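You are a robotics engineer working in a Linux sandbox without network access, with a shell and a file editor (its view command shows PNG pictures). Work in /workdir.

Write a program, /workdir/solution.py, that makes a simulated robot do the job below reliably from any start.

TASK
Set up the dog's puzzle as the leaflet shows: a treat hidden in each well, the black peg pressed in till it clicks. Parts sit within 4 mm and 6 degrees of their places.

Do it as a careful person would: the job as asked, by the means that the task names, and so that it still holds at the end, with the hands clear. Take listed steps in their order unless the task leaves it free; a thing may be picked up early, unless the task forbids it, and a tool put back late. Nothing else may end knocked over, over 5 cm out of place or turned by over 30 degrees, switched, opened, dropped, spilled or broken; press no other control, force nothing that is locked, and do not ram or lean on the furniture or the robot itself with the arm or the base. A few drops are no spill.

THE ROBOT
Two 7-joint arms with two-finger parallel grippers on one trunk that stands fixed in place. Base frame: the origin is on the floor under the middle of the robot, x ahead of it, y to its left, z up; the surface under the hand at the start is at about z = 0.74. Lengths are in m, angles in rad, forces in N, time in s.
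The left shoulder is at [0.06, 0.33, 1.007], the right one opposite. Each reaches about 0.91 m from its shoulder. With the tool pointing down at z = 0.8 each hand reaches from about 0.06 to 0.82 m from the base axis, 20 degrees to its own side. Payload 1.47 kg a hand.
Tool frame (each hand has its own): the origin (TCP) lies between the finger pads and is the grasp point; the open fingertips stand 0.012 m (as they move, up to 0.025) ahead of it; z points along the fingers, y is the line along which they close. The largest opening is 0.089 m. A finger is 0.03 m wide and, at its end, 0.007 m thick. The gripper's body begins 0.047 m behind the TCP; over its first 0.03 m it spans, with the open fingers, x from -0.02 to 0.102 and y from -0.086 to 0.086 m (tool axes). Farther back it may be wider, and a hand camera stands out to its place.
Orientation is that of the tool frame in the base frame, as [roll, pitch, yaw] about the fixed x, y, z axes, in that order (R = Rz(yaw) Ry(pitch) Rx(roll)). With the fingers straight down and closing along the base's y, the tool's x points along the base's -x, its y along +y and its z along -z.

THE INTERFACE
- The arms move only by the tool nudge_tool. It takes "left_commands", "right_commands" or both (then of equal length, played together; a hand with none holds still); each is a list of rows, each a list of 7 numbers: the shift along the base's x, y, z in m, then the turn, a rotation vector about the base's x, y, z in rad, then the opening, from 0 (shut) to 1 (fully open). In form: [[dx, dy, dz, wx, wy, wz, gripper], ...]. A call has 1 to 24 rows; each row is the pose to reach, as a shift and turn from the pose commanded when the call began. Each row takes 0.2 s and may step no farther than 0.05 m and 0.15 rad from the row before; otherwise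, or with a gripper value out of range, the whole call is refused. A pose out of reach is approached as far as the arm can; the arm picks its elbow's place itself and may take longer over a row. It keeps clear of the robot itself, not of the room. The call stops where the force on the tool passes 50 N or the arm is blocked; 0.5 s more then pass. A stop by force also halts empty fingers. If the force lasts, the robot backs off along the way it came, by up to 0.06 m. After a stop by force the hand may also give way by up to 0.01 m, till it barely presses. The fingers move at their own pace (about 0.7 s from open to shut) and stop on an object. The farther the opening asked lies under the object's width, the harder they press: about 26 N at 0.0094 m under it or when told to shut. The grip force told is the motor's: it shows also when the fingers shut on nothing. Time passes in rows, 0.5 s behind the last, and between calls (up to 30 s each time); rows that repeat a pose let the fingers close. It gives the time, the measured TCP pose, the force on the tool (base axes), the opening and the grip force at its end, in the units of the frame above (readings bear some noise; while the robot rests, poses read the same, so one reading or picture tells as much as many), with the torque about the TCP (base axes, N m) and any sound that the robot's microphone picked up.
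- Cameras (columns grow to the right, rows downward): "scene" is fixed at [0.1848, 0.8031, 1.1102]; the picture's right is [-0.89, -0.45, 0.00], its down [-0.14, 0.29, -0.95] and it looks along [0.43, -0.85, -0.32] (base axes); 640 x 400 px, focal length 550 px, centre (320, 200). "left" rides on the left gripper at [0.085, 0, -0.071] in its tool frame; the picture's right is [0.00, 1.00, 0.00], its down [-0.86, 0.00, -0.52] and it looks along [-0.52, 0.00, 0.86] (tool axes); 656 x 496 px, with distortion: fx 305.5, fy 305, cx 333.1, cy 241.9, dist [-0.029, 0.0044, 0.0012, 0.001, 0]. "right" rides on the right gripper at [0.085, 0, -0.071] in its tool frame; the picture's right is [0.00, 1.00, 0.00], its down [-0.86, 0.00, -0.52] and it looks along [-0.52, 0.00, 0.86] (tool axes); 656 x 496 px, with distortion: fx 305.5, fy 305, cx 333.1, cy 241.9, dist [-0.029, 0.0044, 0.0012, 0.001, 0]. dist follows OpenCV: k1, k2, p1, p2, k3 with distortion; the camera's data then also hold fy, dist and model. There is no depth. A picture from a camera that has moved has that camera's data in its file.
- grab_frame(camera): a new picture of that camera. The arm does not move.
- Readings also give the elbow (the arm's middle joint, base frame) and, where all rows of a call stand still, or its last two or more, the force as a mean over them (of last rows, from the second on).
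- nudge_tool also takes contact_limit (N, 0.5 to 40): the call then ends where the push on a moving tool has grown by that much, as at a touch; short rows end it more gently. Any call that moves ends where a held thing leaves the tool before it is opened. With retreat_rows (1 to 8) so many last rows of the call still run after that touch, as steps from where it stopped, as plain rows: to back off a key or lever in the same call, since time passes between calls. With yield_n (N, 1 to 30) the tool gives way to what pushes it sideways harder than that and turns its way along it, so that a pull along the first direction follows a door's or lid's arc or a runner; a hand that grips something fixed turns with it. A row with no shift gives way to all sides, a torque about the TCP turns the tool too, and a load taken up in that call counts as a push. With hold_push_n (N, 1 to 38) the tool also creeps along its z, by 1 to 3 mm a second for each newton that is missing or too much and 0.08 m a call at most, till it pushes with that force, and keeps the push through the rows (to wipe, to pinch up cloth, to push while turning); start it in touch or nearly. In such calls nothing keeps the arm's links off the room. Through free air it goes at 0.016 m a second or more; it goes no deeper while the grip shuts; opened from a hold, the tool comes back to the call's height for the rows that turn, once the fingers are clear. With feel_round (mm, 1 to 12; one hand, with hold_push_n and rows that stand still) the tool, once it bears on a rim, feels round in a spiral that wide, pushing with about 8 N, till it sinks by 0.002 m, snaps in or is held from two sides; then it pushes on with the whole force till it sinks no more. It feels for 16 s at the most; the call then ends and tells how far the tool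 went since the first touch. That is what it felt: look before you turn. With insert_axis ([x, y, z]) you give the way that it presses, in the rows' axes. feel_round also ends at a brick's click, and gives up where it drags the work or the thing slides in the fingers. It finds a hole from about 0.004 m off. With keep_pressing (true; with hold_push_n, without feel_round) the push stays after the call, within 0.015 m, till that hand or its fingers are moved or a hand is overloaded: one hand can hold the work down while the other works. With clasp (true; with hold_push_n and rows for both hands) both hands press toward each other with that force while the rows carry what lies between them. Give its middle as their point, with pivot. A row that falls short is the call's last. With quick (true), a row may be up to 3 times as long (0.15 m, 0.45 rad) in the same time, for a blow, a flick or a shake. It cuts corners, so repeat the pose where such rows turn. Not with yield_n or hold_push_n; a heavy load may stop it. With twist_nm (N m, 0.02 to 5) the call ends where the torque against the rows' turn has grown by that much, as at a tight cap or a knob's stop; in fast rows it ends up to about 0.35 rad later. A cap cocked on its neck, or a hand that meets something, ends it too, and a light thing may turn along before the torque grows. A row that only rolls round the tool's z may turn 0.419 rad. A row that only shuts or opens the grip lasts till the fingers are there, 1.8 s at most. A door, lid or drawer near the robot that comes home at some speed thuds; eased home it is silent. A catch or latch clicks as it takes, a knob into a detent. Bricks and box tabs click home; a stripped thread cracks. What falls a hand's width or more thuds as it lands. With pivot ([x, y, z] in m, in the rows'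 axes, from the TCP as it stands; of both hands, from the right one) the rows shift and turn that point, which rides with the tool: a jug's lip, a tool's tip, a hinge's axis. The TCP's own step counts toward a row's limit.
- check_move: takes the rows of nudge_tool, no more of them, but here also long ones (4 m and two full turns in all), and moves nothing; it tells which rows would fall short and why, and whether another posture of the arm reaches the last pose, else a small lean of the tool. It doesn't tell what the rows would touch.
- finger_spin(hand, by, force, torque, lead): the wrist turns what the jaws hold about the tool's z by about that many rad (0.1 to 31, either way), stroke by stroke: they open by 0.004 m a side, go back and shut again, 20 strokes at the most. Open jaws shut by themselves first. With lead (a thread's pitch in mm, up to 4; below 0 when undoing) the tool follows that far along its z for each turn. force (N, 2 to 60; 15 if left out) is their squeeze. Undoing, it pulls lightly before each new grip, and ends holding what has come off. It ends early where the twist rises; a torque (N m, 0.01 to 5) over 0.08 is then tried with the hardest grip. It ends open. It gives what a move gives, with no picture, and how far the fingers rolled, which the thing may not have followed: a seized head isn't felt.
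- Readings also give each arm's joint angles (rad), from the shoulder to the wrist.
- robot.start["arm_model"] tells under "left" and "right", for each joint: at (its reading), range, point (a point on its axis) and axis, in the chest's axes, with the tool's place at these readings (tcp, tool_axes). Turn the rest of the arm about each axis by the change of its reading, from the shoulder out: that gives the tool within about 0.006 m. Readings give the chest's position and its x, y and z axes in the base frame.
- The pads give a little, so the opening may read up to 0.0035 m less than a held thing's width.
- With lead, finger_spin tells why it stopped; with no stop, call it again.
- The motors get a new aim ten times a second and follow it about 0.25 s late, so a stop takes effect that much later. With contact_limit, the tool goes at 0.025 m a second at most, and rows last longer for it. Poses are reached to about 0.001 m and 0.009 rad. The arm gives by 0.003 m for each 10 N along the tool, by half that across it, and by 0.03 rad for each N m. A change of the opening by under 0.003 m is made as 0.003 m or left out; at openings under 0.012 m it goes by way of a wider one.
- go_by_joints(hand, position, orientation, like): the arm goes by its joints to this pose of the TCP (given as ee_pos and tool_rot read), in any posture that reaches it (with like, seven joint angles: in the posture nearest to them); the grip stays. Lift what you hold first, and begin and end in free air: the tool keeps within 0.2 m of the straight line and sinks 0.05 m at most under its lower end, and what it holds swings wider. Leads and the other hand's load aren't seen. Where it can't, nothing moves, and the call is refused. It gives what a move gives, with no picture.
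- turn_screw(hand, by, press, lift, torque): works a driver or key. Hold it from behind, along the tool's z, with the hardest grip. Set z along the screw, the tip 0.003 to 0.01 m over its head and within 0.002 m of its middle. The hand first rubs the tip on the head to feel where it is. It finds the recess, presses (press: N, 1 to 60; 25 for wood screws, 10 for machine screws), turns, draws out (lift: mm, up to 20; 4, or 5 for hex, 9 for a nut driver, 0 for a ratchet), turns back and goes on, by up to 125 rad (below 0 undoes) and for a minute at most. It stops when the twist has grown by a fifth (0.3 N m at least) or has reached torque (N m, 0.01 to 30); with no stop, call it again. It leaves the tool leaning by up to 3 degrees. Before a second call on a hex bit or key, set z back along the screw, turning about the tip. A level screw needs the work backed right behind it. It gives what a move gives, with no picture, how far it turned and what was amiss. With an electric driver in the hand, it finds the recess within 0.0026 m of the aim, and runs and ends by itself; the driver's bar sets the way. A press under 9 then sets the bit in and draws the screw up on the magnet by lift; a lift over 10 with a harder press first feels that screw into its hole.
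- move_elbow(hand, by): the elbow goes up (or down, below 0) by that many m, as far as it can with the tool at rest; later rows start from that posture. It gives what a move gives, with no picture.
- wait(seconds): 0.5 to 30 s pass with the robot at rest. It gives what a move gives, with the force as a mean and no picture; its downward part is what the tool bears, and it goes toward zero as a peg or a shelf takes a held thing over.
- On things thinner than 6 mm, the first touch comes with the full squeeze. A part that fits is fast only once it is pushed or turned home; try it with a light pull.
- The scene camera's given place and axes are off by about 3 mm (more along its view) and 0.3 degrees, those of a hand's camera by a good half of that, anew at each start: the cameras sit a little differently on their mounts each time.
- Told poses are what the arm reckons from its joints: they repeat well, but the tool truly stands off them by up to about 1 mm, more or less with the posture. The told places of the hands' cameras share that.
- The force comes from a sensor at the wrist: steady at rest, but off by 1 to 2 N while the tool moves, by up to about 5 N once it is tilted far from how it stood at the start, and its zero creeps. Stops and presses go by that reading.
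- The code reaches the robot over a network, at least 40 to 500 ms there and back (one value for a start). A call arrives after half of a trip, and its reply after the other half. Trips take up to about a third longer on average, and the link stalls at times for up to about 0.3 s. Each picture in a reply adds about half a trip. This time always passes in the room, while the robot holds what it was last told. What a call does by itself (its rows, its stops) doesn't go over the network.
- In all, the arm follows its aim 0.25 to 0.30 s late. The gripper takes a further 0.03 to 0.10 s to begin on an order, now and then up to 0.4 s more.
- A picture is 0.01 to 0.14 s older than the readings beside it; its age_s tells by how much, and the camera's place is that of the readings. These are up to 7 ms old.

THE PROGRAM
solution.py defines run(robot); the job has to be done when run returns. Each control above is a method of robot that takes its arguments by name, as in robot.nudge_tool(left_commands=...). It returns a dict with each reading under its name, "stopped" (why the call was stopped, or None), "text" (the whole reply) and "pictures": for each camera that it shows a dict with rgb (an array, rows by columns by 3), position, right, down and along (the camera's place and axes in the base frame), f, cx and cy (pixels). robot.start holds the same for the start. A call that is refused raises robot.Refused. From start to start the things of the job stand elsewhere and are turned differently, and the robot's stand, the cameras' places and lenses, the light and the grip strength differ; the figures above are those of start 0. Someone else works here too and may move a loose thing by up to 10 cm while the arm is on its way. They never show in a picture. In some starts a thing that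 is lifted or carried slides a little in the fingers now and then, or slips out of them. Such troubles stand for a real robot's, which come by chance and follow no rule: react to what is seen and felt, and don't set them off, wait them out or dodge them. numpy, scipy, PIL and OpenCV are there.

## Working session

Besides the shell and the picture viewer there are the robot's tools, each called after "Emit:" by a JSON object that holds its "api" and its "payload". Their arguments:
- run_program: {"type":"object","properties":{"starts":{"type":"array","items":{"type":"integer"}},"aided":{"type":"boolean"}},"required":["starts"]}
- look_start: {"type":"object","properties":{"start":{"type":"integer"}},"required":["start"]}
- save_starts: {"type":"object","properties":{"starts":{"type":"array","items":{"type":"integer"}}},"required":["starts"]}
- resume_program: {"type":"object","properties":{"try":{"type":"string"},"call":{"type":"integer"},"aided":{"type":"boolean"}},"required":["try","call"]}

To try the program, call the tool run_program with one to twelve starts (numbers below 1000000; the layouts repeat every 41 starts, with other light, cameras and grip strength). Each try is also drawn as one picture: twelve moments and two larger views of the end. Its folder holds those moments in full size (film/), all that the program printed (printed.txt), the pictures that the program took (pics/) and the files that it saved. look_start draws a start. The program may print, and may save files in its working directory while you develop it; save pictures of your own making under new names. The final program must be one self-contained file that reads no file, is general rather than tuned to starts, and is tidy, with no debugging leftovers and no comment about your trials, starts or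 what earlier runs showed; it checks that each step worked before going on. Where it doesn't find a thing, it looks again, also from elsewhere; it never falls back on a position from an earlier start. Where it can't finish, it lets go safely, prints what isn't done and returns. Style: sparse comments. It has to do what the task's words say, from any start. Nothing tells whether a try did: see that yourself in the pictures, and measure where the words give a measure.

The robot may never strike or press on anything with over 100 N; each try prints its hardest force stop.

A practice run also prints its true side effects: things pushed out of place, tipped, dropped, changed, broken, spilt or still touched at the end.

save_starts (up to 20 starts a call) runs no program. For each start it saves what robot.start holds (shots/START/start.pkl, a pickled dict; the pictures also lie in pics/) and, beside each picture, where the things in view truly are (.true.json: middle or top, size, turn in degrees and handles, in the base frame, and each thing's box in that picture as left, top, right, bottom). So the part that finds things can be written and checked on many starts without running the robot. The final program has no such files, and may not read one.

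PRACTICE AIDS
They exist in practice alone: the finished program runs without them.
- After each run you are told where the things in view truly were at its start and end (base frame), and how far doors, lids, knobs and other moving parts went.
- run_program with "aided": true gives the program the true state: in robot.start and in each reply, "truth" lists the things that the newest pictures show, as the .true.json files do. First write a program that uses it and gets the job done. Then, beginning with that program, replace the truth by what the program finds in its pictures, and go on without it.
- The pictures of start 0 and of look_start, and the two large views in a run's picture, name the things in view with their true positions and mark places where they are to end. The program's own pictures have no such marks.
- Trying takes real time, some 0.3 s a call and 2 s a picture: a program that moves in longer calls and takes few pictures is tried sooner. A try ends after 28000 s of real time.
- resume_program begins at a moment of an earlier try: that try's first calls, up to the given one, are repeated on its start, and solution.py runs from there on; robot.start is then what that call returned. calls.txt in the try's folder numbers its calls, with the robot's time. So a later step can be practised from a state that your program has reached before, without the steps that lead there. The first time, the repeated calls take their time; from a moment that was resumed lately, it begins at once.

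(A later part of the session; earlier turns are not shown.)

```bash
cd /workdir; ls; ls runs runs/011_start1; wc -l src/*.py; cat src/a_model.py src/b_vision.py
```

```text
old
pics
runs
shots
solution.py
src
start0
tools
view
runs:
002_start1
003_start0
004_start0
005_start0
006_start0
007_start0
007_start1
007_start2
008_start2
009_start2
010_start2
011_start0
011_start1
011_start2
011_start3

runs/011_start1:
calls.txt
film
film.png
looks.pkl
pics
printed.txt
solution.py
  162 src/a_model.py
  191 src/b_vision.py
  167 src/c_search.py
  223 src/d_arm.py
   93 src/e_places.py
  166 src/f_scene.py
  131 src/g_motion.py
  464 src/h_job.py
   99 src/z_dev.py
 1696 total
"""Sets up the dog puzzle in the leaflet's order: treats, sliders, peg, treats, lids."""
import cv2
import numpy as np
from scipy.spatial.transform import Rotation

MM = 0.001
PI = np.pi
UP = np.array([0.0, 0.0, 1.0])
TABLE_Z = 0.74
CAMERA = np.array([0.085, 0.0, -0.071])
CAMERA_PITCH = 0.544


class Trouble(Exception):
    """A step did not work out."""


# ---------------------------------------------------------------- geometry

def frame(p=(0, 0, 0), w=(0, 0, 0)):
    T = np.eye(4)
    T[:3, :3] = cv2.Rodrigues(np.array(w, float))[0]
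    T[:3, 3] = p
    return T


def apply(T, P):
    return np.asarray(P) @ T[:3, :3].T + T[:3, 3]


def inverse(T):
    return np.linalg.inv(T)


def wrap(angle, period=2 * PI):
    return (angle + period / 2) % period - period / 2


def heading(v):
    return np.arctan2(v[..., 1], v[..., 0])


def norm(v):
    return np.linalg.norm(v, axis=-1)


def lean(T):
    return np.arccos(np.clip(T[2, 2], -1, 1))


def levelled(T):
    return frame((T[0, 3], T[1, 3], TABLE_Z), UP * heading(T[:3, 0]))


def tool_axes(pose):
    """Axes of a pose (x, y, z, yaw, tilt, roll): the camera faces yaw, the fingers swing to it by tilt."""
    (c, ct, cr), (s, st, sr) = (np.moveaxis(f(pose[..., 3:, None]), -2, 0) for f in (np.cos, np.sin))
    ahead, left = np.concatenate([ct, 0 * ct, st], -1), np.concatenate([-sr * st, -cr, sr * ct], -1)
    return np.stack([c * ahead - s * left, s * ahead + c * left, np.concatenate([cr * st, -sr, -cr * ct], -1)], -2)


def tool_frame(pose):
    T = frame(pose[:3])
    T[:3, :3] = tool_axes(np.asarray(pose))
    return T


# ---------------------------------------------------------------- shapes, as convex pieces given in mm

def lathe(*profile, at=(0, 0), sides=36):
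    a = np.arange(sides) * 2 * PI / sides
    return MM * np.vstack([np.c_[at[0] + r * np.cos(a), at[1] + r * np.sin(a), 0 * a + z] for r, z in profile])


def box(xs, ys, zs, cuts=2):
    return MM * np.array([(x, y, z) for x in np.linspace(*xs, cuts) for y in ys for z in zs], float)


def plate(half_x, half_y, corner, zs):
    a = np.arange(4)[:, None] * PI / 2 + np.linspace(0, PI / 2, 4)
    middles = np.array([(1, 1), (-1, 1), (-1, -1), (1, -1)]) * (half_x - corner, half_y - corner)
    rim = (middles[:, None] + corner * np.stack([np.cos(a), np.sin(a)], -1)).reshape(-1, 2)
    return MM * np.vstack([np.c_[rim, np.full(len(rim), z)] for z in zs])


def fingertip(opening):
    """How far the fingertips stand ahead of the TCP; they swing on 55 mm links."""
    return np.sqrt(0.055 ** 2 - (opening / 2 - 0.009) ** 2) - 0.030


def finger_pieces(opening):
    w, t = opening / 2 / MM, fingertip(opening) / MM
    one = [box((-15, 15), (w, w + 7), (t - 34, t)),
           box((-10, 10), (w + 1, w + 14), (t - 55, t - 13)),
           np.vstack([box((-15, 15), (w + 4, w + 20), (t - 55, t - 39)), box((-15, 15), (10, 28), (-80, -76))]),
           np.vstack([box((-8, 8), (w + 15, w + 38), (t - 60, t - 52)), box((-8, 8), (27, 43), (-95, -85))])]
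    return one + [piece * (1, -1, 1) for piece in one]


FLOOR = 32
CHANNEL_Y = 45
CHANNEL_WELLS = {"green": (-110, CHANNEL_Y), "orange": (-59, CHANNEL_Y), "purple": (-8, CHANNEL_Y)}
ROUND_WELLS = {"blue": (95, -50), "yellow": (0, -50), "red": (-95, -50)}
WELLS = {**CHANNEL_WELLS, **ROUND_WELLS}
PEG_HOLE = (27.4, CHANNEL_Y)
PEG_LOOSE, PEG_HOME, PEG_LENGTH = 17, 7, 52
PEG_LEAN = 1.44
TOPPLED_LEAN = 2.12
DISH_FLOOR = 4
WELL_FLOOR = 7
TREAT_HEIGHT = 16
BAY = (105, CHANNEL_Y)
SLAB = np.vstack([plate(150, 95, 5, (0, FLOOR)), box((-140, 140), (-95, 95), (0, FLOOR), 15)])
RAILS = [box((-147, 145), (3, 16), (FLOOR, 41), 15), box((-147, 145), (74, 87), (FLOOR, 41), 15),
         box((-147, 60), (3, 24), (41, 46), 11), box((-147, 60), (66, 87), (41, 46), 11),
         box((-147, -136.5), (3, 87), (FLOOR, 46))]

SHAPES = {
    "board": [SLAB] + RAILS,
    "slider": [plate(25, 28, 4.5, (0, 7)), lathe((7.7, 7), (7.7, 20)),
               lathe((7.7, 20), (10.4, 24), (10.4, 32), (8.3, 34))],
    "lid": [lathe((16.5, 0), (16.5, 7)), lathe((26, 7), (26, 12)), lathe((8, 12), (8, 25)),
            lathe((8, 25), (10.5, 29), (10.5, 37), (9, 39))],
    "peg": [lathe((5, 0), (6.5, 1.7), (6.5, 37)), lathe((6.5, 36.5), (11.7, 39), (11.7, 50.7), (10.7, 52))],
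    "treat": [np.vstack([plate(6.7, 6.7, 0.2, (0, 16)), plate(8, 8, 1.5, (0.5, 15.5)), plate(8.5, 8.5, 2, (2, 14))])],
    "block": [plate(25, 25, 2, (0, 18))],
    "leaflet": [MM * np.array([(0.5 * s, y, 0.87 * s) for s in np.linspace(0, 300, 9) for y in (-210, 210)])],
}

# Outlines of the board: colour, whether it lies inside (1) or outside (-1), and pieces.
BOARD_OUTLINES = [("timber", 1, SHAPES["board"]), ("brown", 1, RAILS)] + [
    (colour, side, [lathe((r, FLOOR), at=at, sides=60)])
    for colour, at in ROUND_WELLS.items() for side, r in ((1, 34), (-1, 28))]


def ring_pieces(at):
    inner, outer = (lathe((r, FLOOR), at=at, sides=16) for r in (29.5, 34))
    return [np.array([inner[i - 1], inner[i], outer[i], outer[i - 1]]) for i in range(16)]


# Hue and its half range in degrees, least and most saturation.
COLOURS = {"red": (1, 10, 0.38, 2), "orange": (22, 9, 0.66, 2), "yellow": (49, 8, 0.44, 2),
           "green": (124, 36, 0.19, 2), "blue": (221, 20, 0.24, 2), "purple": (278, 34, 0.19, 2),
           "brown": (17, 12, 0.24, 0.72), "timber": (28, 20, 0.19, 0.7)}


class Thing:
    def __init__(self, name, kind, colour):
        self.name, self.kind, self.colour = name, kind, colour
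        self.pieces = SHAPES[kind]
        self.outlines = BOARD_OUTLINES if kind == "board" else [(colour, 1, self.pieces)]
        self.points = np.vstack(self.pieces)
        self.middle = (self.points.min(0) + self.points.max(0)) / 2
        self.T, self.score, self.missing = None, 0.0, False

    @property
    def centre(self):
        return apply(self.T, self.middle)

    def solid(self, T=None):
        return [apply(self.T if T is None else T, piece) for piece in self.pieces]


# ---------------------------------------------------------------- pictures

def ramp(x, middle, width):
    return np.clip((x - middle) / width + 0.5, 0, 1)


class View:
    """An undistorted hand-camera picture with the table's grey scaled to 1."""

    def __init__(self, picture, tool, opening, mount, grey):
        self.K = np.array([[picture["f"], 0, picture["cx"]],
                           [0, picture.get("fy", picture["f"]), picture["cy"]], [0, 0, 1]])
        rgb = cv2.undistort(picture["rgb"].astype(np.float32), self.K, np.array(picture.get("dist", [0.0] * 5)))
        self.size = rgb.shape[:2]
        self.tool, self.told = tool, frame(picture["position"])
        self.told[:3, :3] = np.array([picture["right"], picture["down"], picture["along"]]).T
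        self.remount(mount)
        self.hand = self.mask([apply(tool, piece) for piece in finger_pieces(opening)], 4)
        self.hand[-int(0.1 * self.size[0]):] = True
        self.grey = self.table_grey(rgb) if grey is None else grey
        self.rgb = cv2.GaussianBlur(rgb / self.grey.astype(np.float32), (0, 0), 0.9)
        self.hsv = cv2.cvtColor(self.rgb, cv2.COLOR_RGB2HSV)
        self.maps = {}

    def remount(self, mount):
        self.T = self.told @ frame(mount[:3], mount[3:])
        self.inv = inverse(self.T)

    def table_grey(self, rgb):
        uv = np.mgrid[4:self.size[1]:6, 4:self.size[0]:6].reshape(2, -1).T
        P = self.on_plane(uv, TABLE_Z)
        uv = uv[(abs(P[:, 0] - 0.53) < 0.3) & (abs(P[:, 1]) < 0.53) & ~self.hand[uv[:, 1], uv[:, 0]]]
        seen = rgb[uv[:, 1], uv[:, 0]]
        return np.median(seen[np.ptp(seen, axis=1) < 0.3 * seen.max(1)], axis=0)

    def project(self, P, inv=None):
        Q = apply(self.inv if inv is None else inv, P) @ self.K.T
        return Q[..., :2] / np.maximum(Q[..., 2:], 1e-3)

    def rays(self, uv):
        return (np.c_[np.atleast_2d(uv), np.ones(len(np.atleast_2d(uv)))] @ inverse(self.K).T) @ self.T[:3, :3].T

    def on_plane(self, uv, z):
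        d = self.rays(uv)
        return self.T[:3, 3] + d * (z - self.T[2, 3]) / np.minimum(d[:, 2:], -1e-3)

    def hull(self, piece):
        piece = piece[apply(self.inv, piece)[:, 2] > 0.015]
        if len(piece) < 3:
            return piece[:0], np.zeros((0, 2))
        uv = self.project(piece)
        order = cv2.convexHull(uv.astype(np.float32), returnPoints=False).ravel()
        return piece[order], uv[order]

    def mask(self, pieces, grow=0):
        mask = np.zeros(self.size, np.uint8)
        for piece in pieces:
            uv = self.hull(piece)[1]
            if len(uv) > 2:
                corners = np.round(uv * 8).astype(np.int32)
                cv2.fillConvexPoly(mask, corners, 1, cv2.LINE_8, 3)
                if grow:
                    cv2.polylines(mask, [corners], True, 1, 2 * grow, cv2.LINE_8, 3)
        return mask.astype(bool)

    def colour(self, name):
        if name not in self.maps:
            h, s, v = cv2.split(self.hsv)
            if name == "black":
                chroma = s * v
                self.maps[name] = ramp(-v, -0.55, 0.6) * ramp(-chroma, -0.14, 0.08)
            elif name == "paper":
                self.maps[name] = ramp(v, 1.25, 0.4) * ramp(-s, -0.2, 0.1)
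            else:
                hue, span, least, most = COLOURS[name]
                if name == "orange":        # gloss pales it, but it stays redder than wood
                    s = np.maximum(s, self.rgb[..., 0] - self.rgb[..., 1] + 0.29)
                self.maps[name] = (ramp(-abs(wrap(h - hue, 360)), -span, 0.5 * span) * ramp(s, least, 0.14)
                                   * ramp(-s, -most, 0.1) * ramp(v, 0.14, 0.1))
        return self.maps[name]

    def sample(self, image, uv):
        flat = np.asarray(uv, np.float32).reshape(-1, uv.shape[-2], 2)
        out = cv2.remap(image.astype(np.float32, copy=False), flat, None, cv2.INTER_LINEAR)
        return out.reshape(uv.shape[:-1] + image.shape[2:])

    def free(self, uv, hidden=None):
        u, v = np.round(uv).astype(int).T
        ok = (u > 3) & (v > 3) & (u < self.size[1] - 4) & (v < self.size[0] - 4)
        ok[ok] = ~(self.hand if hidden is None else hidden)[v[ok], u[ok]]
        return ok

    def outline(self, pieces, spacing):
        """Points on the silhouette of the pieces, and its outward normals in the picture."""
        hulls = [hull for hull in map(self.hull, pieces) if len(hull[0]) > 2]
        sides = []
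        for _, uv in hulls:
            edge = np.roll(uv, -1, 0) - uv
            normal = edge[:, ::-1] * (1, -1) / (norm(edge)[:, None] + 1e-9)
            sides.append((normal, (normal * uv).sum(1)))
        points, normals = [np.zeros((0, 3))], [np.zeros((0, 2))]
        for i, (P, _) in enumerate(hulls):
            edge = np.roll(P, -1, 0) - P
            ends = np.cumsum(norm(edge))
            s = np.arange(spacing / 2, ends[-1], spacing)
            k = np.searchsorted(ends, s)
            Q, n = P[k] + edge[k] * (1 - (ends[k] - s) / norm(edge)[k])[:, None], sides[i][0][k]
            beside = self.project(Q) + 1.5 * n
            keep = np.ones(len(Q), bool)
            for j, (normal, offset) in enumerate(sides):
                if j != i:
                    keep &= (beside @ normal.T - offset).max(1) > 0
            points.append(Q[keep])
            normals.append(n[keep])
        return np.vstack(points), np.vstack(normals)

    def edges(self, thing, T, reach, hidden):
        """Rows of model point, normal, matching picture edge and its strength."""
        found = [np.zeros((0, 8))]
        steps = np.arange(-reach - 3, reach + 4)
        spacing = {"board": 2.5, "leaflet": 5}.get(thing.kind, 0.8) * MM
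        for colour, side, pieces in thing.outlines:
            P, n = self.outline([apply(T, piece) for piece in pieces], spacing)
            uv = self.project(P)
            keep = self.free(uv, hidden)
            P, n, uv = P[keep], n[keep], uv[keep]
            if not len(P):
                continue
            line = uv[:, None] + steps[:, None] * n[:, None]
            inside, rgb = self.sample(self.colour(colour), line), self.sample(self.rgb, line)
            change = rgb[:, 4:-2] - rgb[:, 2:-4]
            if colour == "black":
                slope = np.maximum(change.mean(-1), 0)
                drop = np.minimum(3 * slope, 1) * ramp(inside[:, :-6], 0.2, 0.4)
            else:
                slope = norm(change - 0.8 * change.mean(-1, keepdims=True))
                drop = np.maximum(side * (inside[:, :-6] + inside[:, 1:-5] - inside[:, 5:-1] - inside[:, 6:]) / 2, 0)
            drop = drop * self.free(line[:, 3:-3].reshape(-1, 2), hidden).reshape(drop.shape)
            score = slope * drop * np.exp(-0.5 * (steps[3:-3] / reach) ** 2)
            rows, k = np.arange(len(P)), np.clip(score.argmax(1), 1, 2 * reach - 1)
            a, b, c = slope[rows, k - 1], slope[rows, k], slope[rows, k + 1]
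            shift = k - reach + np.clip((c - a) / np.maximum(4 * b - 2 * a - 2 * c, 1e-6), -1, 1)
            found.append(np.c_[apply(inverse(T), P), n, uv + shift[:, None] * n, drop[rows, k]])
        return np.vstack(found)

    def misfit(self, edges, T, inv=None):
        return ((self.project(apply(T, edges[:, :3]), inv) - edges[:, 5:7]) * edges[:, 3:5]).sum(1)


def robust_step(residuals, x, spread, weights, scale):
    """Reweighted Gauss-Newton on pixel residuals, with x held near zero by its spread."""
    free = np.flatnonzero(spread)
    r = residuals(x)
    J = np.stack([(residuals(x + 1e-5 * np.eye(len(x))[i]) - r) / 1e-5 for i in free], 1)
    prior, step = 1 / spread[free] ** 2, np.zeros(len(free))
    for _ in range(3):
        w = 0.25 * weights / (1 + ((r + J @ step) / scale) ** 2)
        step = -np.linalg.solve(J.T @ (J * w[:, None]) + np.diag(prior), J.T @ (w * r) + prior * x[free])
    x = x.copy()
    x[free] += step
    return x


FLAT = (0.02, 0.02, 0.0007, 0, 0, 0.5)
LEVEL = (0.02, 0.02, 0.01, 0, 0, 0.5)
LOOSE = (0.02, 0.02, 0.02, 0.5, 0.5, 0.5)


def fit(thing, T, views, spread=FLAT, reaches=(10, 6, 4, 3), others=(), about=None):
    """Refines a pose by its outlines; returns it with the share and count of matching points."""
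    about = frame(apply(T, thing.middle)) if about is None else about
    rest = inverse(about) @ T
    hidden = [view.hand | view.mask(others, 3) for view in views]
    x, spread = np.zeros(6), np.array(spread, float)

    def pose(x):
        return about @ frame(x[:3], x[3:]) @ rest

    def residuals(x):
        return np.concatenate([view.misfit(e, pose(x)) for view, e in zip(views, edges)])

    for reach in reaches:
        edges = [view.edges(thing, pose(x), reach, mask) for view, mask in zip(views, hidden)]
        weights = np.concatenate([e[:, 7] for e in edges])
        if len(weights) < 12:
            return T, 0.0, 0
        x = robust_step(residuals, x, spread, weights, reach / 4)
    good = (abs(residuals(x)) < 1.5) & (weights > 0.25)
    return pose(x), good.mean(), good.sum()
```

```bash
cd /workdir; cat src/c_search.py src/d_arm.py
```

```text
def support(board, T, view, others):
    """The share of matching edges among those that fix the board along, or across, its length."""
    edges = view.edges(board, T, 3, view.hand | view.mask(others, 3))
    misfit = view.misfit(edges, T)
    good = (abs(misfit) < 2) & (edges[:, 7] > 0.2)
    say = [(view.misfit(edges, T @ frame(step)) - misfit) ** 2 for step in MM * np.eye(3)[:2]]
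    return min(weight[good].sum() / (weight.sum() + 10) for weight in say)


def calibrate(board, views):
    """Fits the camera's seat on its mount together with the board; returns the seat and the match."""
    spread = np.array([0.02, 0.02, 0, 0, 0, 0.2, 0.002, 0.002, 0.003, 0.003, 0.003, 0.003])
    x = np.zeros(12)

    def pose(x):
        return levelled(board.T) @ frame(x[:3], x[3:6])

    def residuals(x):
        seat = frame(x[6:9], x[9:])
        return np.concatenate([v.misfit(e, pose(x), inverse(v.told @ seat)) for v, e in zip(views, edges)])

    for reach in (12, 8, 5, 3, 3):
        edges = [view.edges(board, pose(x), reach, view.hand) for view in views]
        weights = np.concatenate([e[:, 7] for e in edges])
        x = robust_step(residuals, x, spread, 0.2 * weights, reach / 4)
        for view in views:
            view.remount(x[6:])
    return x[6:], min(np.mean((abs(v.misfit(e, pose(x))) < 1.5) & (e[:, 7] > 0.25)) if len(e) else 0
                      for v, e in zip(views, edges))


# ---------------------------------------------------------------- finding things

def spot_board(view):
    """The board's likeliest pose by its three coloured rings, as (score, pose)."""
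    cell = 0.003
    x, y = np.meshgrid(np.arange(0.15, 0.95, cell), np.arange(-0.6, 0.6, cell), indexing="ij")
    uv = view.project(np.stack([x, y, 0 * x + TABLE_Z + FLOOR * MM], -1))
    r = np.hypot(*np.mgrid[-15:16, -15:16]) * cell / MM
    ring, around = abs(r - 31) < 3, (abs(r - 22) < 3) | (abs(r - 40) < 3)
    kernel = (ring / ring.sum() - around / around.sum()).astype(np.float32)
    match = {c: cv2.filter2D(view.sample(view.colour(c) * ~view.hand, uv), -1, kernel) for c in ROUND_WELLS}
    best, found = 0.0, None
    for yaw in np.radians(np.arange(0, 360, 2.0)):
        turn = frame(w=UP * yaw)[:2, :2]
        total = sum(np.roll(match[c], -np.round(turn @ at * MM / cell).astype(int), (0, 1))
                    for c, at in ROUND_WELLS.items())
        k = np.unravel_index(total.argmax(), total.shape)
        if total[k] > best:
            best, found = total[k], frame((x[k], y[k], TABLE_Z), UP * yaw)
    return best, found


def spot_leaflet(views):
    """The leaflet's pose from the white rim of its lower half, or None."""
    rim = [(6, y, 0, -1) for y in np.linspace(-195, 195, 14)]
    rim += [(s, 202 * k, k, 0) for s in np.linspace(15, 150, 10) for k in (-1, 1)]
    s, y, sideways, upward = np.array(rim).T
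    inner = MM * np.c_[0.5 * s, y, 0.87 * s]
    outer = inner + 22 * MM * np.c_[0.5 * upward, sideways, 0.87 * upward]
    feet = np.array([(x, y, TABLE_Z) for x in np.arange(0.7, 1.0, 0.007) for y in np.arange(-0.4, 0.4, 0.01)])
    best, found = 8, None
    for yaw in np.radians(np.arange(-21, 22, 3.0)):
        total = np.zeros(len(feet))
        for view in views:
            a, b = (view.project(feet[:, None] + apply(frame(w=UP * yaw), P)) for P in (inner, outer))
            seen = (view.free(a.reshape(-1, 2)) & view.free(b.reshape(-1, 2))).reshape(len(feet), -1)
            paper = view.colour("paper")
            total += (seen * (view.sample(paper, a) - view.sample(paper, b))).sum(1)
        if total.max() > best:
            best, found = total.max(), frame(feet[total.argmax()], UP * yaw)
    return found


def resting(thing, turn):
    """The thing's pose, so turned, on a level surface at z = 0 with its middle over the origin."""
    T = frame(-apply(turn, thing.middle)) @ turn
    T[2, 3] -= apply(T, thing.points)[:, 2].min()
    return T


def leaning(towards, by):
    return frame(w=UP * towards) @ frame(w=(0, by, 0))


def resting_poses(thing, fallen=False):
    around = np.arange(8) * PI / 4
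    spins = [frame(w=UP * yaw) for yaw in around[:{"lid": 1, "peg": 1, "slider": 4}.get(thing.kind, 2)]]
    turns = [leaning(yaw, PEG_LEAN) for yaw in around] if thing.kind == "peg" else list(spins)
    if fallen and thing.kind == "peg":
        turns += spins + [leaning(yaw, 0.5) for yaw in around[::2]]
    elif fallen and thing.kind != "treat":
        turns += [leaning(yaw, TOPPLED_LEAN) @ spin for yaw in around for spin in spins[::2]]
        turns += [leaning(0, PI) @ spin for spin in spins]
    return [resting(thing, turn) for turn in turns]


def overlap(thing, T, view, others=()):
    """How well the thing's silhouette and the patch of its colour there agree, from 0 to 1."""
    shown = ~(view.hand | view.mask(others, 2))
    inside, near = view.mask(thing.solid(T)) & shown, view.mask(thing.solid(T), 5) & shown
    colour = view.colour(thing.colour)
    if inside.sum() < 30:
        return 0.0
    return colour[inside].sum() / (inside.sum() + colour[near & ~inside].sum())


def in_sight(thing, T, view, hidden):
    return view.free(view.project(apply(T, thing.points)), hidden).mean()


def spot(thing, view, others, ground=None):
    """Poses at which the picture shows such a thing, as (score, pose), best first.

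    With a height map of the ground, it may also have toppled or lie on the board."""
    hidden = view.hand | view.mask(others, 3)
    patches = ((view.colour(thing.colour) > 0.5) & ~hidden).astype(np.uint8)
    patches = cv2.morphologyEx(patches, cv2.MORPH_CLOSE, np.ones((3, 3)))
    if ground is not None:
        thin = int(0.008 * view.K[0, 0] / (view.T[2, 3] - TABLE_Z)) | 1
        patches = cv2.morphologyEx(patches, cv2.MORPH_OPEN, cv2.getStructuringElement(cv2.MORPH_ELLIPSE, (thin, thin)))
    _, _, stats, middles = cv2.connectedComponentsWithStats(patches)
    starts = resting_poses(thing, ground is not None)
    height = apply(starts[0], thing.points)[:, 2].mean()
    found = []
    for area, uv in zip(stats[1:, 4], middles[1:]):
        level = TABLE_Z + (DISH_FLOOR * MM if thing.kind == "treat" else 0)
        if ground is not None:
            level = max(level, ground.under(view.on_plane(uv, TABLE_Z + FLOOR * MM + height)[0]))
        at = view.on_plane(uv, level + height)[0]
        there = frame((at[0], at[1], level))
        if area < 25 or not on_table(at):
            continue
        if not 0.35 < area / max(view.mask(thing.solid(there @ starts[0])).sum(), 1) < 2.6:
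            continue
        reach = int(np.clip(0.2 * np.sqrt(area), 4, 14))
        spread = FLAT if level < TABLE_Z + 0.01 else (0.02, 0.02, 0.005, 0.15, 0.15, 0.5)
        score, T = best_fit(thing, [there @ T for T in starts], [view], spread, (reach, reach, 4, 3), others)
        found.append((score * in_sight(thing, T, view, hidden), T))
    return sorted((pair for pair in found if pair[0] > 0.3), key=lambda pair: -pair[0])


def best_fit(thing, starts, views, spread, reaches, others):
    fits = [fit(thing, T, views, spread, reaches, others) for T in starts]
    return max(((share * np.mean([overlap(thing, T, view, others) for view in views]) if share > 0.2 else 0.0, T)
                for T, share, _ in fits), key=lambda pair: pair[0])


def squares(view, T, span):
    """How sharply a treat's top shows at each mm of a plane: scores, yaws and the places in the plane."""
    x, y = np.mgrid[-span[0] - 12:span[0] + 13, -span[1] - 12:span[1] + 13]
    places = MM * np.stack([x, y, 0 * x], -1)
    image = np.log(view.sample(view.rgb, view.project(apply(T, places))) + 0.04)
    u, v = np.mgrid[-12:13, -12:13]
    yaws, sides = np.arange(60) * PI / 30, []
    for yaw in yaws:
        out, along = u * np.cos(yaw) + v * np.sin(yaw), v * np.cos(yaw) - u * np.sin(yaw)
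        inner, outer = (np.maximum(1 - abs(out - d), 0) * (abs(along) < 5.5) for d in (7, 9.8))
        sides.append(norm(cv2.filter2D(image, -1, inner / inner.sum() - outer / outer.sum()))[12:-12, 12:-12])
    weakest = np.array(sides).reshape(4, 15, *sides[0].shape).min(0)
    return weakest.max(0), yaws[weakest.argmax(0)], places[12:-12, 12:-12]


def on_table(p):
    return 0.2 < p[0] < 1.03 and -0.68 < p[1] < 0.6


# ---------------------------------------------------------------- room to move

def grid(xs, ys, zs, counts):
    axes = [np.linspace(*span, n) for span, n in zip((xs, ys, zs), counts)]
    return MM * np.stack(np.meshgrid(*axes), -1).reshape(-1, 3)


HAND_POINTS = np.vstack([grid((-24, 24), (-50, 50), (-45, -45), (3, 5, 1)),
                         grid((-55, -55), (-25, 25), (-116, -72), (1, 3, 3)),
                         grid((72, 108), (-20, 20), (-95, -57), (3, 3, 2)),
                         lathe((40, -135), (45, -190), (50, -240), sides=10)])


def finger_points(opening):
    """Points on the fingers' ends, and on their linkage."""
    w, t = opening / 2 / MM, fingertip(opening) / MM
    tips = np.vstack([grid((-15, 15), (w, w + 7), (t, t), (7, 3, 1)),
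                      grid((-15, 15), (w, w + 7), (t - 30, t - 5), (2, 2, 6)),
                      grid((-9, 9), (w + 13, w + 13), (t - 35, t - 15), (3, 1, 3))])
    links = np.vstack([grid((-15, 15), (w + 18, w + 18), (t - 43, t - 43), (2, 1, 1)),
                       grid((-7, 7), (w + 42, w + 42), (t - 58, t - 58), (2, 1, 1))])
    return [np.vstack([P, P * (1, -1, 1)]) for P in (tips, links)]


class Heights:
    """Height maps of everything on the table: true to size, and with a safety margin."""
    CELL, ORIGIN, SIZE = 0.0015, np.array([-0.3, -0.95]), (1000, 1270)

    def __init__(self, things):
        self.fine = np.full(self.SIZE, TABLE_Z, np.float32)
        pieces = []
        for thing in things:
            if thing.kind == "leaflet":
                pieces += [apply(thing.T, box((0.5 * s - 8, 190), (-216, 216), (0, 0.87 * s + 9)))
                           for s in range(0, 301, 10)]
            else:
                pieces += thing.solid()
        pieces += [box((1070, 1300), (-1000, 1000), (0, 3000)), box((-300, 1300), (-1000, -720), (0, 3000))]
        for piece in sorted(pieces, key=lambda P: P[:, 2].max()):
            corners = np.round((piece[:, 1::-1] - self.ORIGIN[::-1]) / self.CELL * 8).astype(np.int32)
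            cv2.fillConvexPoly(self.fine, cv2.convexHull(corners), float(piece[:, 2].max()), cv2.LINE_8, 3)
        self.wide = cv2.dilate(self.fine, cv2.getStructuringElement(cv2.MORPH_ELLIPSE, (15, 15)))

    def under(self, P, wide=False):
        i = np.clip(np.round((P[..., :2] - self.ORIGIN) / self.CELL).astype(int), 0, np.array(self.SIZE) - 1)
        return (self.wide if wide else self.fine)[i[..., 0], i[..., 1]]

    def gap(self, P, wide=False):
        return (P[..., 2] - self.under(P, wide)).min(-1)


def line(a, b, count):
    """Poses from just after a up to b, for whole batches: (n, count, 6)."""
    a, b = np.broadcast_arrays(np.atleast_2d(a), np.atleast_2d(b))
    return a[:, None] + (b - a)[:, None] * (np.arange(1, count + 1) / count)[:, None]


def raised(pose, by):
    return pose + np.multiply.outer(by, (0, 0, 1, 0, 0, 0))


# ---------------------------------------------------------------- one arm

class Arm:
    def __init__(self, robot, side):
        self.robot, self.side = robot, side
        model, chest = robot.start["arm_model"][side], np.array(robot.start["chest position"])
        self.zero, self.range = np.array(model["at"]), np.array(model["range"])
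        self.points, self.tcp = np.array(model["point"]) + chest, np.array(model["tcp"]) + chest
        self.axes = np.array(model["axis"]) / norm(np.array(model["axis"]))[:, None]
        self.tool_axes = np.array(model["tool_axes"]).T
        self.skew = np.cross(np.eye(3), self.axes[:, None])
        self.shoulder = self.points[0]
        self.mount, self.grey, self.other = np.zeros(6), None, None
        self.widest = robot.start[side + "_opening"]
        self.width = self.widest
        self.read(robot.start)
        self.aim, self.parked_q = self.tool, self.q
        self.load, self.held = None, None

    def read(self, reply):
        self.reply = reply
        self.tool = frame(reply[self.side + "_ee_pos"])
        self.tool[:3, :3] = Rotation.from_euler("xyz", reply[self.side + "_tool_rot"]).as_matrix()
        self.q = np.array(reply[self.side + "_joint angles"])
        self.opening, self.force = reply[self.side + "_opening"], np.array(reply[self.side + "_force"])
        usual = heading(self.tool[:3, 3] - self.shoulder) + self.q[6] * np.sign(self.axes[6, 2])
        yaw = usual + wrap(heading(self.tool[:3, 1]) + PI / 2 - usual)
        self.pose = np.r_[self.tool[:3, 3], yaw, np.arctan2(self.tool[2, 0], -self.tool[2, 2]),
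                          -np.arcsin(self.tool[2, 1])]

    def unwound(self, poses):
        """The same poses, with the yaw at which the wrist is least wound up."""
        poses = np.array(poses, float)
        outward = heading(poses[..., :3] - self.shoulder)
        poses[..., 3] = outward + wrap(poses[..., 3] - outward)
        return poses

    def kinematics(self, q):
        R, t = np.tile(np.eye(3), (len(q), 1, 1)), np.zeros((len(q), 3))
        points, axes = [], []
        for angle, point, axis, K in zip((q - self.zero).T, self.points, self.axes, self.skew):
            points.append(R @ point + t)
            axes.append(R @ axis)
            R = R @ (np.eye(3) + np.sin(angle)[:, None, None] * K + (1 - np.cos(angle))[:, None, None] * (K @ K))
            t = points[-1] - R @ point
        return R @ self.tcp + t, R @ self.tool_axes, np.stack(points, 1), np.stack(axes, 1)

    def solve(self, q, poses, rounds=2, level=0.0):
        """Least joint motion to the poses, as the robot does it; level draws the elbow upright."""
        goal = tool_axes(poses)
        for _ in range(rounds):
            p, R, points, axes = self.kinematics(q)
            miss = np.c_[poses[:, :3] - p, np.cross(R, goal, axis=1).sum(2) / 2]
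            J = np.concatenate([np.cross(axes, p[:, None] - points), axes], 2)
            pull = np.zeros_like(q)
            pull[:, 2] = -level * q[:, 2]
            wanted = (miss - (pull[:, None] @ J)[:, 0])[..., None]
            step = J @ np.linalg.solve(J.transpose(0, 2, 1) @ J + 1e-5 * np.eye(6), wanted)
            q = q + np.clip(pull + step[..., 0], -0.5, 0.5)
        return q

    def skeleton(self, q):
        p, _, points, _ = self.kinematics(q)
        elbow, wrist, flange = points[:, 3], points[:, 4], points[:, 6]
        return np.stack([elbow, (2 * elbow + wrist) / 3, (elbow + 2 * wrist) / 3, wrist,
                         (wrist + flange) / 2, flange, (flange + p) / 2, p], 1)

    def rehearse(self, q, paths, heights, opening):
        """Cost of each path of a batch (infinite where it can't be done), and the joints at its end."""
        q = np.array(np.broadcast_to(q, (len(paths), 7)))
        cost, strain = np.zeros(len(paths)), np.zeros(len(paths))
        tips, links = finger_points(opening)
        bulk = np.vstack([links, HAND_POINTS])
        neighbour = self.other.skeleton(self.other.parked_q[None])[0]

        def margins(q):
            return np.c_[q[:, 5] - 0.2, q[:, 3] - 0.56, 2.98 - q[:, 3],
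                         np.minimum(q - self.range[:, 0], self.range[:, 1] - q)[:, [0, 1, 2, 4, 6]] - 0.1]

        least = np.minimum(margins(q) - 0.03, 0)
        for k in range(paths.shape[1]):
            live = np.flatnonzero(np.isfinite(cost))
            if not len(live):
                break
            poses, before = paths[live, k], q[live]
            q[live] = now = self.solve(before, poses)
            bones, axes = self.skeleton(now), tool_axes(poses).transpose(0, 2, 1)
            fine, coarse = poses[:, None, :3] + tips @ axes, poses[:, None, :3] + bulk @ axes
            room = margins(now)
            ok = ((room > least[live]).all(1) & (norm(bones[:, -1] - poses[:, :3]) < 0.003)
                  & (heights.gap(fine) > 0.0008) & (heights.gap(coarse, True) > 0.008)
                  & (heights.gap(bones[:, :4], True) > 0.08)
                  & (norm(bones[:, :, None] - neighbour).min((1, 2)) > 0.2))
            tight = np.maximum(1 - room / (0.3, 0.3, 0.2, 0.3, 0.3, 0.3, 0.3, 0.6), 0).sum(1)
            tight += 0.5 * (heights.gap(fine, True) < 0) + 0.5 * (heights.gap(coarse, True) < 0.02)
            strain[live] = np.maximum(strain[live], tight)
            cost[live] += np.where(ok, 0.1 * abs(now - before) @ (1, 1, 2, 1, 2, 1, 1), np.inf)
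        return cost + strain, q

    def nudge(self, tools, **options):
        turn = self.aim[:3, :3].T
        rows = [[*(T[:3, 3] - self.aim[:3, 3]), *Rotation.from_matrix(T[:3, :3] @ turn).as_rotvec(),
                 self.width / self.widest] for T in tools]
        reply = self.robot.nudge_tool(**{self.side + "_commands": np.array(rows).tolist()}, **options)
        self.read(reply)
        self.other.read(reply)
        slack = inverse(tools[-1]) @ self.tool
        turned = Rotation.from_matrix(slack[:3, :3]).as_rotvec()
        arrived = not reply["stopped"] and norm(slack[:3, 3]) < 0.004 and norm(turned) < 0.03
        self.aim = tools[-1] @ frame(0.3 * slack[:3, 3], 0.3 * turned) if arrived else self.tool
        return arrived

    def follow(self, path, step=0.03, **options):
        """Moves through the poses; tells whether the tool got to the last."""
        path = np.vstack([self.pose, path])
        legs = np.diff(path, axis=0)
        along = np.r_[0, np.cumsum(np.maximum(norm(legs[:, :3]) / step, norm(legs[:, 3:]) / 0.125) + 1e-9)]
        marks = np.linspace(0, along[-1], int(np.ceil(along[-1])) + 1)[1:]
        tools = [tool_frame(pose) for pose in np.stack([np.interp(marks, along, column) for column in path.T], 1)]
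        tools.append(tools[-1])
        chunks = np.array_split(np.array(tools), -(-len(tools) // 24))
        return all(self.nudge(chunk, **options) for chunk in chunks)

    def move(self, path, step=0.03, **options):
        if not self.follow(path, step, **options):
            raise Trouble("the %s hand was held up" % self.side)

    def rise(self, by):
        """Goes straight up, slowly at first."""
        self.follow([raised(self.pose, by)], 0.012)

    def grip(self, width):
        self.width = min(width, self.widest)
        self.nudge([self.aim] * 2)

    def push(self, force, rows, **options):
        """Bears straight down for a while; tells whether that made a sound."""
        self.nudge([self.aim] * rows, hold_push_n=force, insert_axis=[0, 0, -1], **options)
        self.aim = self.tool
        return bool(self.reply.get("heard"))

    def look(self, reply=None):
        picture = (reply or self.robot.grab_frame(camera=self.side))["pictures"][self.side]
        view = View(picture, self.tool, self.opening, self.mount, self.grey)
        self.grey = view.grey
        return view

    def straighten(self):
        """Brings the elbow back upright if it has drifted to a side."""
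        if abs(self.q[2]) < 0.45:
            return
        like = self.solve(self.q[None], self.pose[None], 30, 0.3)[0]
        if abs(like[2]) < 0.3 and like[5] > 0.3 and abs(like[6]) < 2.9:
            try:
                self.read(self.robot.go_by_joints(
                    hand=self.side, position=self.reply[self.side + "_ee_pos"],
                    orientation=self.reply[self.side + "_tool_rot"], like=like.tolist()))
                self.aim = self.tool
            except self.robot.Refused:
                pass
```

```bash
cd /workdir; cat src/e_places.py src/f_scene.py
```

```text
# ---------------------------------------------------------------- grasps and places

CARRY = 0.08
# Per kind, in mm: the grip point's height on the thing, its width there, the opening to come with,
# and the height on the thing that the fingers must stay above.
GRIPS = {"treat": (12.5, 17, 30, 6.5), "slider": (28, 21, 42, 16), "lid": (33, 21, 44, 16), "peg": (45, 23, 44, -99)}
TILTS = (0, 0.18, 0.35, 0.5, 0.62, 0.74, 0.84, 0.93)


def grip_point(thing, T=None):
    return apply(thing.T if T is None else T, UP * GRIPS[thing.kind][0] * MM)


def grasps(thing, heights, yaw=0.0):
    """Tool poses that take the thing by its knob, head or upper half."""
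    if thing.kind == "treat":
        square = heading(thing.T[:3, 0]) + np.arange(4) * PI / 2
        poses = deepest(thing, heights, square, TILTS[:4])
        for askew in (0, 0.2, 0.4, 0.6, 0.78):
            if not len(poses):
                poses = np.vstack([deepest(thing, heights, np.r_[square - askew, square + askew], TILTS[:3], aside)
                                   for aside in MM * np.array([0, -4, 4, -8, 8, -11, 11])])
        return poses
    if lean(thing.T) < 0.1:
        return deepest(thing, heights, yaw + np.arange(24) * PI / 12, TILTS)
    return deepest(thing, heights, heading(thing.T[:3, 2]) + np.array([0, PI]), TILTS + (-0.18, -0.35, -0.5))


def deepest(thing, heights, yaws, tilts, aside=0.0):
    """For each yaw and tilt the deepest grasp that there is room for, if any."""
    _, width, opening, floor = np.array(GRIPS[thing.kind]) * MM
    poses = np.array([[(0, 0, 0, yaw, tilt, 0)] * 12 for tilt in tilts for yaw in yaws], float)
    axes, tilt = tool_axes(poses), poses[..., 4]
    inward = np.linspace(0.012, 0.001, 12) + 0 * tilt
    on_pad = np.stack([aside - np.clip(0.02 * tilt, -0.008, 0.008), 0 * tilt, fingertip(width) - inward], -1)
    poses[..., :3] = grip_point(thing) - (axes @ on_pad[..., None])[..., 0]
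    tips = poses[..., None, :3] + np.vstack([finger_points(w)[0] for w in (width, opening)]) @ axes.swapaxes(-1, -2)
    own = apply(inverse(thing.T), tips)
    room = (heights.gap(tips) > 0.002) & ((own[..., 2] > floor) | (norm(own[..., :2]) > 0.04)).all(-1)
    return poses[np.arange(len(poses)), room.argmax(1)][room.any(1)]


class Place:
    """A pose to set a thing down in, given in the board's frame or else the base's."""

    def __init__(self, T, board=None, period=None, cost=0.0):
        self.T, self.board, self.period, self.cost = T, board, period, cost

    def pose(self):
        return self.board.T @ self.T if self.board else self.T

    def tools(self, thing, held, near=None):
        """Tool poses that put the thing there, or the one nearest to a yaw; held is its pose in the tool's frame."""
        T, axis = self.pose(), held[:3, 2]
        level = np.array([0, 0, 0, 0, np.arctan2(axis[0], -axis[2]), -np.arcsin(axis[1])])
        if lean(T) > 0.1:
            yaws, tilts = heading(T[:3, 2]) + np.array([0, PI]), wrap(level[4] + lean(T) * np.array([-1, 1]))
        elif self.period:
            yaws = heading(T[:3, 0]) - heading(tool_axes(level) @ held[:3, 0]) + np.arange(0, 6.2, self.period)
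            tilts = level[4]
        else:
            yaws, tilts = (near or 0) + np.arange(18) * PI / 9, level[4]
        poses = np.tile(level, (len(yaws), 1))
        poses[:, 3], poses[:, 4] = (near or 0) + wrap(yaws - (near or 0)), tilts
        poses[:, :3] = T[:3, 3] - tool_axes(poses) @ held[:3, 3]
        if not self.board:
            poses[:, 2] = TABLE_Z - lowest(thing, held, poses)
        return poses if near is None else poses[abs(poses[:, 3] - near).argmin()]


def lowest(thing, held, poses):
    """Height of the held thing's lowest point over the TCP."""
    return (tool_axes(poses)[..., 2, :] @ apply(held, thing.points).T).min(-1)


def on_board(at, z):
    return frame(MM * np.array([*at, z]))


def cruise(start, ends, height):
    """Paths that rise to the height, cross over and come down to the ends."""
    start, ends = np.broadcast_arrays(np.atleast_2d(start), np.atleast_2d(ends))
    a, b = (raised(pose, np.maximum(height - pose[:, 2], 0)) for pose in (start, ends))
    return np.concatenate([line(start, a, 2), line(a, b, 18), line(b, ends, 3)], 1)


def ease_tilt(paths, share):
    """The same crossings with less tilt in their middle, which spares the wrist."""
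    paths = paths.copy()
    paths[:, 2:20, 4] *= 1 - share * np.sin(np.arange(1, 19) * PI / 18) ** 2
    return paths


# ---------------------------------------------------------------- what is where

SURE = {"treat": 0.4, "slider": 0.45, "lid": 0.5, "peg": 0.33, "block": 0.5}
# How far a thing may shift and turn in the fingers, along and about the tool's axes.
PLAY = {"treat": (0.0015, 0.0002, 0.0015, 0.002, 0.02, 0.002), "slider": (0.003, 0.001, 0.003, 0.08, 0.04, 0.08),
        "lid": (0.003, 0.001, 0.003, 0.08, 0.04, 0.08), "peg": (0.001, 0.0007, 0.001, 0.05, 0.03, 0.05)}


def new_treat():
    return Thing("treat", "treat", "brown")


class Scene:
    def __init__(self):
        self.board = Thing("board", "board", "timber")
        self.leaflet = Thing("leaflet", "leaflet", "paper")
        self.block = Thing("peg block", "block", "brown")
        self.peg = Thing("peg", "peg", "black")
        self.sliders = {c: Thing(c + " slider", "slider", c) for c in CHANNEL_WELLS}
        self.lids = {c: Thing(c + " lid", "lid", c) for c in ROUND_WELLS}
        self.parts = [*self.sliders.values(), *self.lids.values(), self.peg]
        self.treats, self.dish = [], []
        self.riding = {}        # what lies on the board, with its pose there

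    def things(self, *but):
        every = [self.board, self.leaflet, self.block, *self.parts, *self.treats]
        return [thing for thing in every if thing.T is not None and thing not in but]

    def heights(self, *but):
        return Heights(self.things(*but))

    def solids(self, *but):
        return [piece for thing in self.things(*but) for piece in thing.solid()]

    def point(self, at, z):
        return apply(self.board.T, MM * np.array([*at, z]))

    def over_board(self, p):
        return (abs(apply(inverse(self.board.T), p)[:2]) < (0.15, 0.095)).all()

    def lookalikes(self, thing):
        """A lid's ring on the board has the lid's colour."""
        if thing.kind != "lid":
            return []
        return [apply(self.board.T, piece) for piece in ring_pieces(ROUND_WELLS[thing.colour])]

    def in_front(self, thing, view, T):
        """Pieces of other things that may hide part of this one or be taken for it."""
        eye, middle = view.T[:3, 3], apply(T, thing.middle)
        pieces = [piece for piece in self.solids(thing, self.board, self.leaflet)
                  if norm(piece.mean(0) - eye) < norm(middle - eye)]
        if self.over_board(middle) and apply(T, thing.points)[:, 2].min() < TABLE_Z + (FLOOR + 4) * MM:
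            pieces += [apply(self.board.T, rail) for rail in RAILS]
        return pieces + self.lookalikes(thing)

    def record(self, thing, T):
        thing.T, thing.missing = T, False
        self.riding.pop(thing, None)
        if self.over_board(thing.centre):
            self.riding[thing] = inverse(self.board.T) @ T

    def set_board(self, T):
        self.board.T = T
        for thing, pose in self.riding.items():
            thing.T = T @ pose

    def track_board(self, view):
        others = self.solids(self.board, self.leaflet)
        spread = (0.004, 0.004, 0.0007, 0.001, 0.001, 0.02)
        T = fit(self.board, levelled(self.board.T), [view], spread, (10, 6, 3, 3), others)[0]
        self.board.missing = support(self.board, T, view, others) < 0.42
        if not self.board.missing:
            self.set_board(T)
        return not self.board.missing

    def seek_board(self, view):
        score, T = spot_board(view)
        if score > 0.6:
            self.set_board(T)
        return score > 0.6 and self.track_board(view)

    def check_board(self, view):
        if not self.track_board(view):
            raise Trouble("the board is not where it was")

    def note(self, view, but=None):
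        """Records the loose things that the picture shows on the table."""
        backdrop = self.solids(self.block, *self.parts, *self.treats)
        for thing in self.parts + [self.block]:
            if thing in self.riding or thing is but:
                continue
            for score, T in spot(thing, view, backdrop)[:1]:
                moved = thing.T is not None and 0.01 < norm(apply(T, thing.middle) - thing.centre) < 0.13
                if score > thing.score or (moved and score > SURE[thing.kind] + 0.15):
                    thing.score, thing.T = score, T
        others = self.solids(*self.treats)
        for treat in [treat for treat in self.treats if treat is not but and treat not in self.riding]:
            if in_sight(treat, treat.T, view, view.hand | view.mask(others, 3)) == 1:
                if overlap(treat, treat.T, view) < 0.1:
                    self.treats.remove(treat)
        for score, T in spot(new_treat(), view, others):
            same = [treat for treat in self.treats if norm(treat.T[:2, 3] - T[:2, 3]) < 0.018]
            if not same and score > 0.5:
                same = [new_treat()]
                self.treats += same
            if same and score > same[0].score:
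                same[0].score, same[0].T = score, T

    def note_strays(self, view):
        """Records a treat that lies on the board, where its colour doesn't tell it from the wood."""
        plane = self.board.T @ on_board((0, 0), FLOOR + 7 + TREAT_HEIGHT)
        scores, yaws, places = squares(view, plane, (150, 95))
        uv = view.project(apply(plane, places))
        hidden = view.mask(self.solids(self.board), 10) | cv2.dilate(view.hand.astype(np.uint8), np.ones((25, 25)))
        for at in WELLS.values():
            hidden |= view.mask([apply(self.board.T, lathe((15, WELL_FLOOR), (15, FLOOR), at=at))])
        scores *= view.free(uv.reshape(-1, 2), hidden > 0).reshape(scores.shape)
        scores *= view.sample(cv2.blur(view.colour("brown"), (11, 11)), uv) > 0.4
        k = np.unravel_index(scores.argmax(), scores.shape)
        if scores[k] > 0.22:
            level = Heights([self.board, *self.riding]).under(view.on_plane(uv[k], plane[2, 3])[0])
            level = max(level, TABLE_Z + FLOOR * MM)
            top = view.on_plane(uv[k], level + TREAT_HEIGHT * MM)[0]
            self.treats.append(new_treat())
            self.record(self.treats[-1], frame((*top[:2], level), UP * (heading(plane[:3, 0]) + yaws[k])))

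    def holds_treat(self, view, colour):
        plane = self.board.T @ on_board(WELLS[colour], WELL_FLOOR + TREAT_HEIGHT)
        scores, _, places = squares(view, plane, (7, 7))
        return scores[norm(places) < 0.0072].max() > 0.3

    def sight(self, thing, view, spread=FLAT):
        """Measures a thing that should show in the picture; tells whether it does."""
        if thing.kind == "treat" and thing in self.riding:
            top = frame(UP * TREAT_HEIGHT * MM)
            scores, yaws, places = squares(view, thing.T @ top, (8, 8))
            k = np.unravel_index(scores.argmax(), scores.shape)
            seen, T = scores[k] > 0.15, thing.T @ frame(places[k], UP * yaws[k])
        else:
            about = frame(thing.centre)
            turn = 0 if thing in self.riding else {"slider": PI / 2, "peg": PI, "treat": PI / 4}.get(thing.kind, 0)
            starts = [about @ frame(w=UP * by) @ inverse(about) @ thing.T for by in {0, turn}]
            others = self.in_front(thing, view, thing.T)
            score, T = best_fit(thing, starts, [view], spread, (12, 8, 5, 3, 3), others)
            seen = score > SURE[thing.kind]
        if seen:
            self.record(thing, T)
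        thing.missing = not seen
        return seen

    def sight_load(self, arm, view):
        """Measures how the held thing sits in the fingers."""
        thing = arm.load
        about = view.tool @ frame(grip_point(thing, arm.held))
        fits = [fit(thing, about @ frame(w=(0, pitch, 0)) @ inverse(about) @ view.tool @ arm.held, [view],
                    PLAY[thing.kind], (14, 10, 6, 4, 3, 2), self.lookalikes(thing), about) for pitch in (0, -0.2, 0.2)]
        T, share, _ = fits[np.argmax([share - handicap for (_, share, _), handicap in zip(fits, (0, 0.1, 0.1))])]
        if share > (0.4 if thing.kind == "peg" else 0.55):
            arm.held = inverse(view.tool) @ T
        thing.T = arm.tool @ arm.held

    def offset(self, thing, home):
        """A thing's shift from a pose on the board, in the board's axes."""
        return (inverse(self.board.T @ home) @ thing.T)[:3, 3]
```

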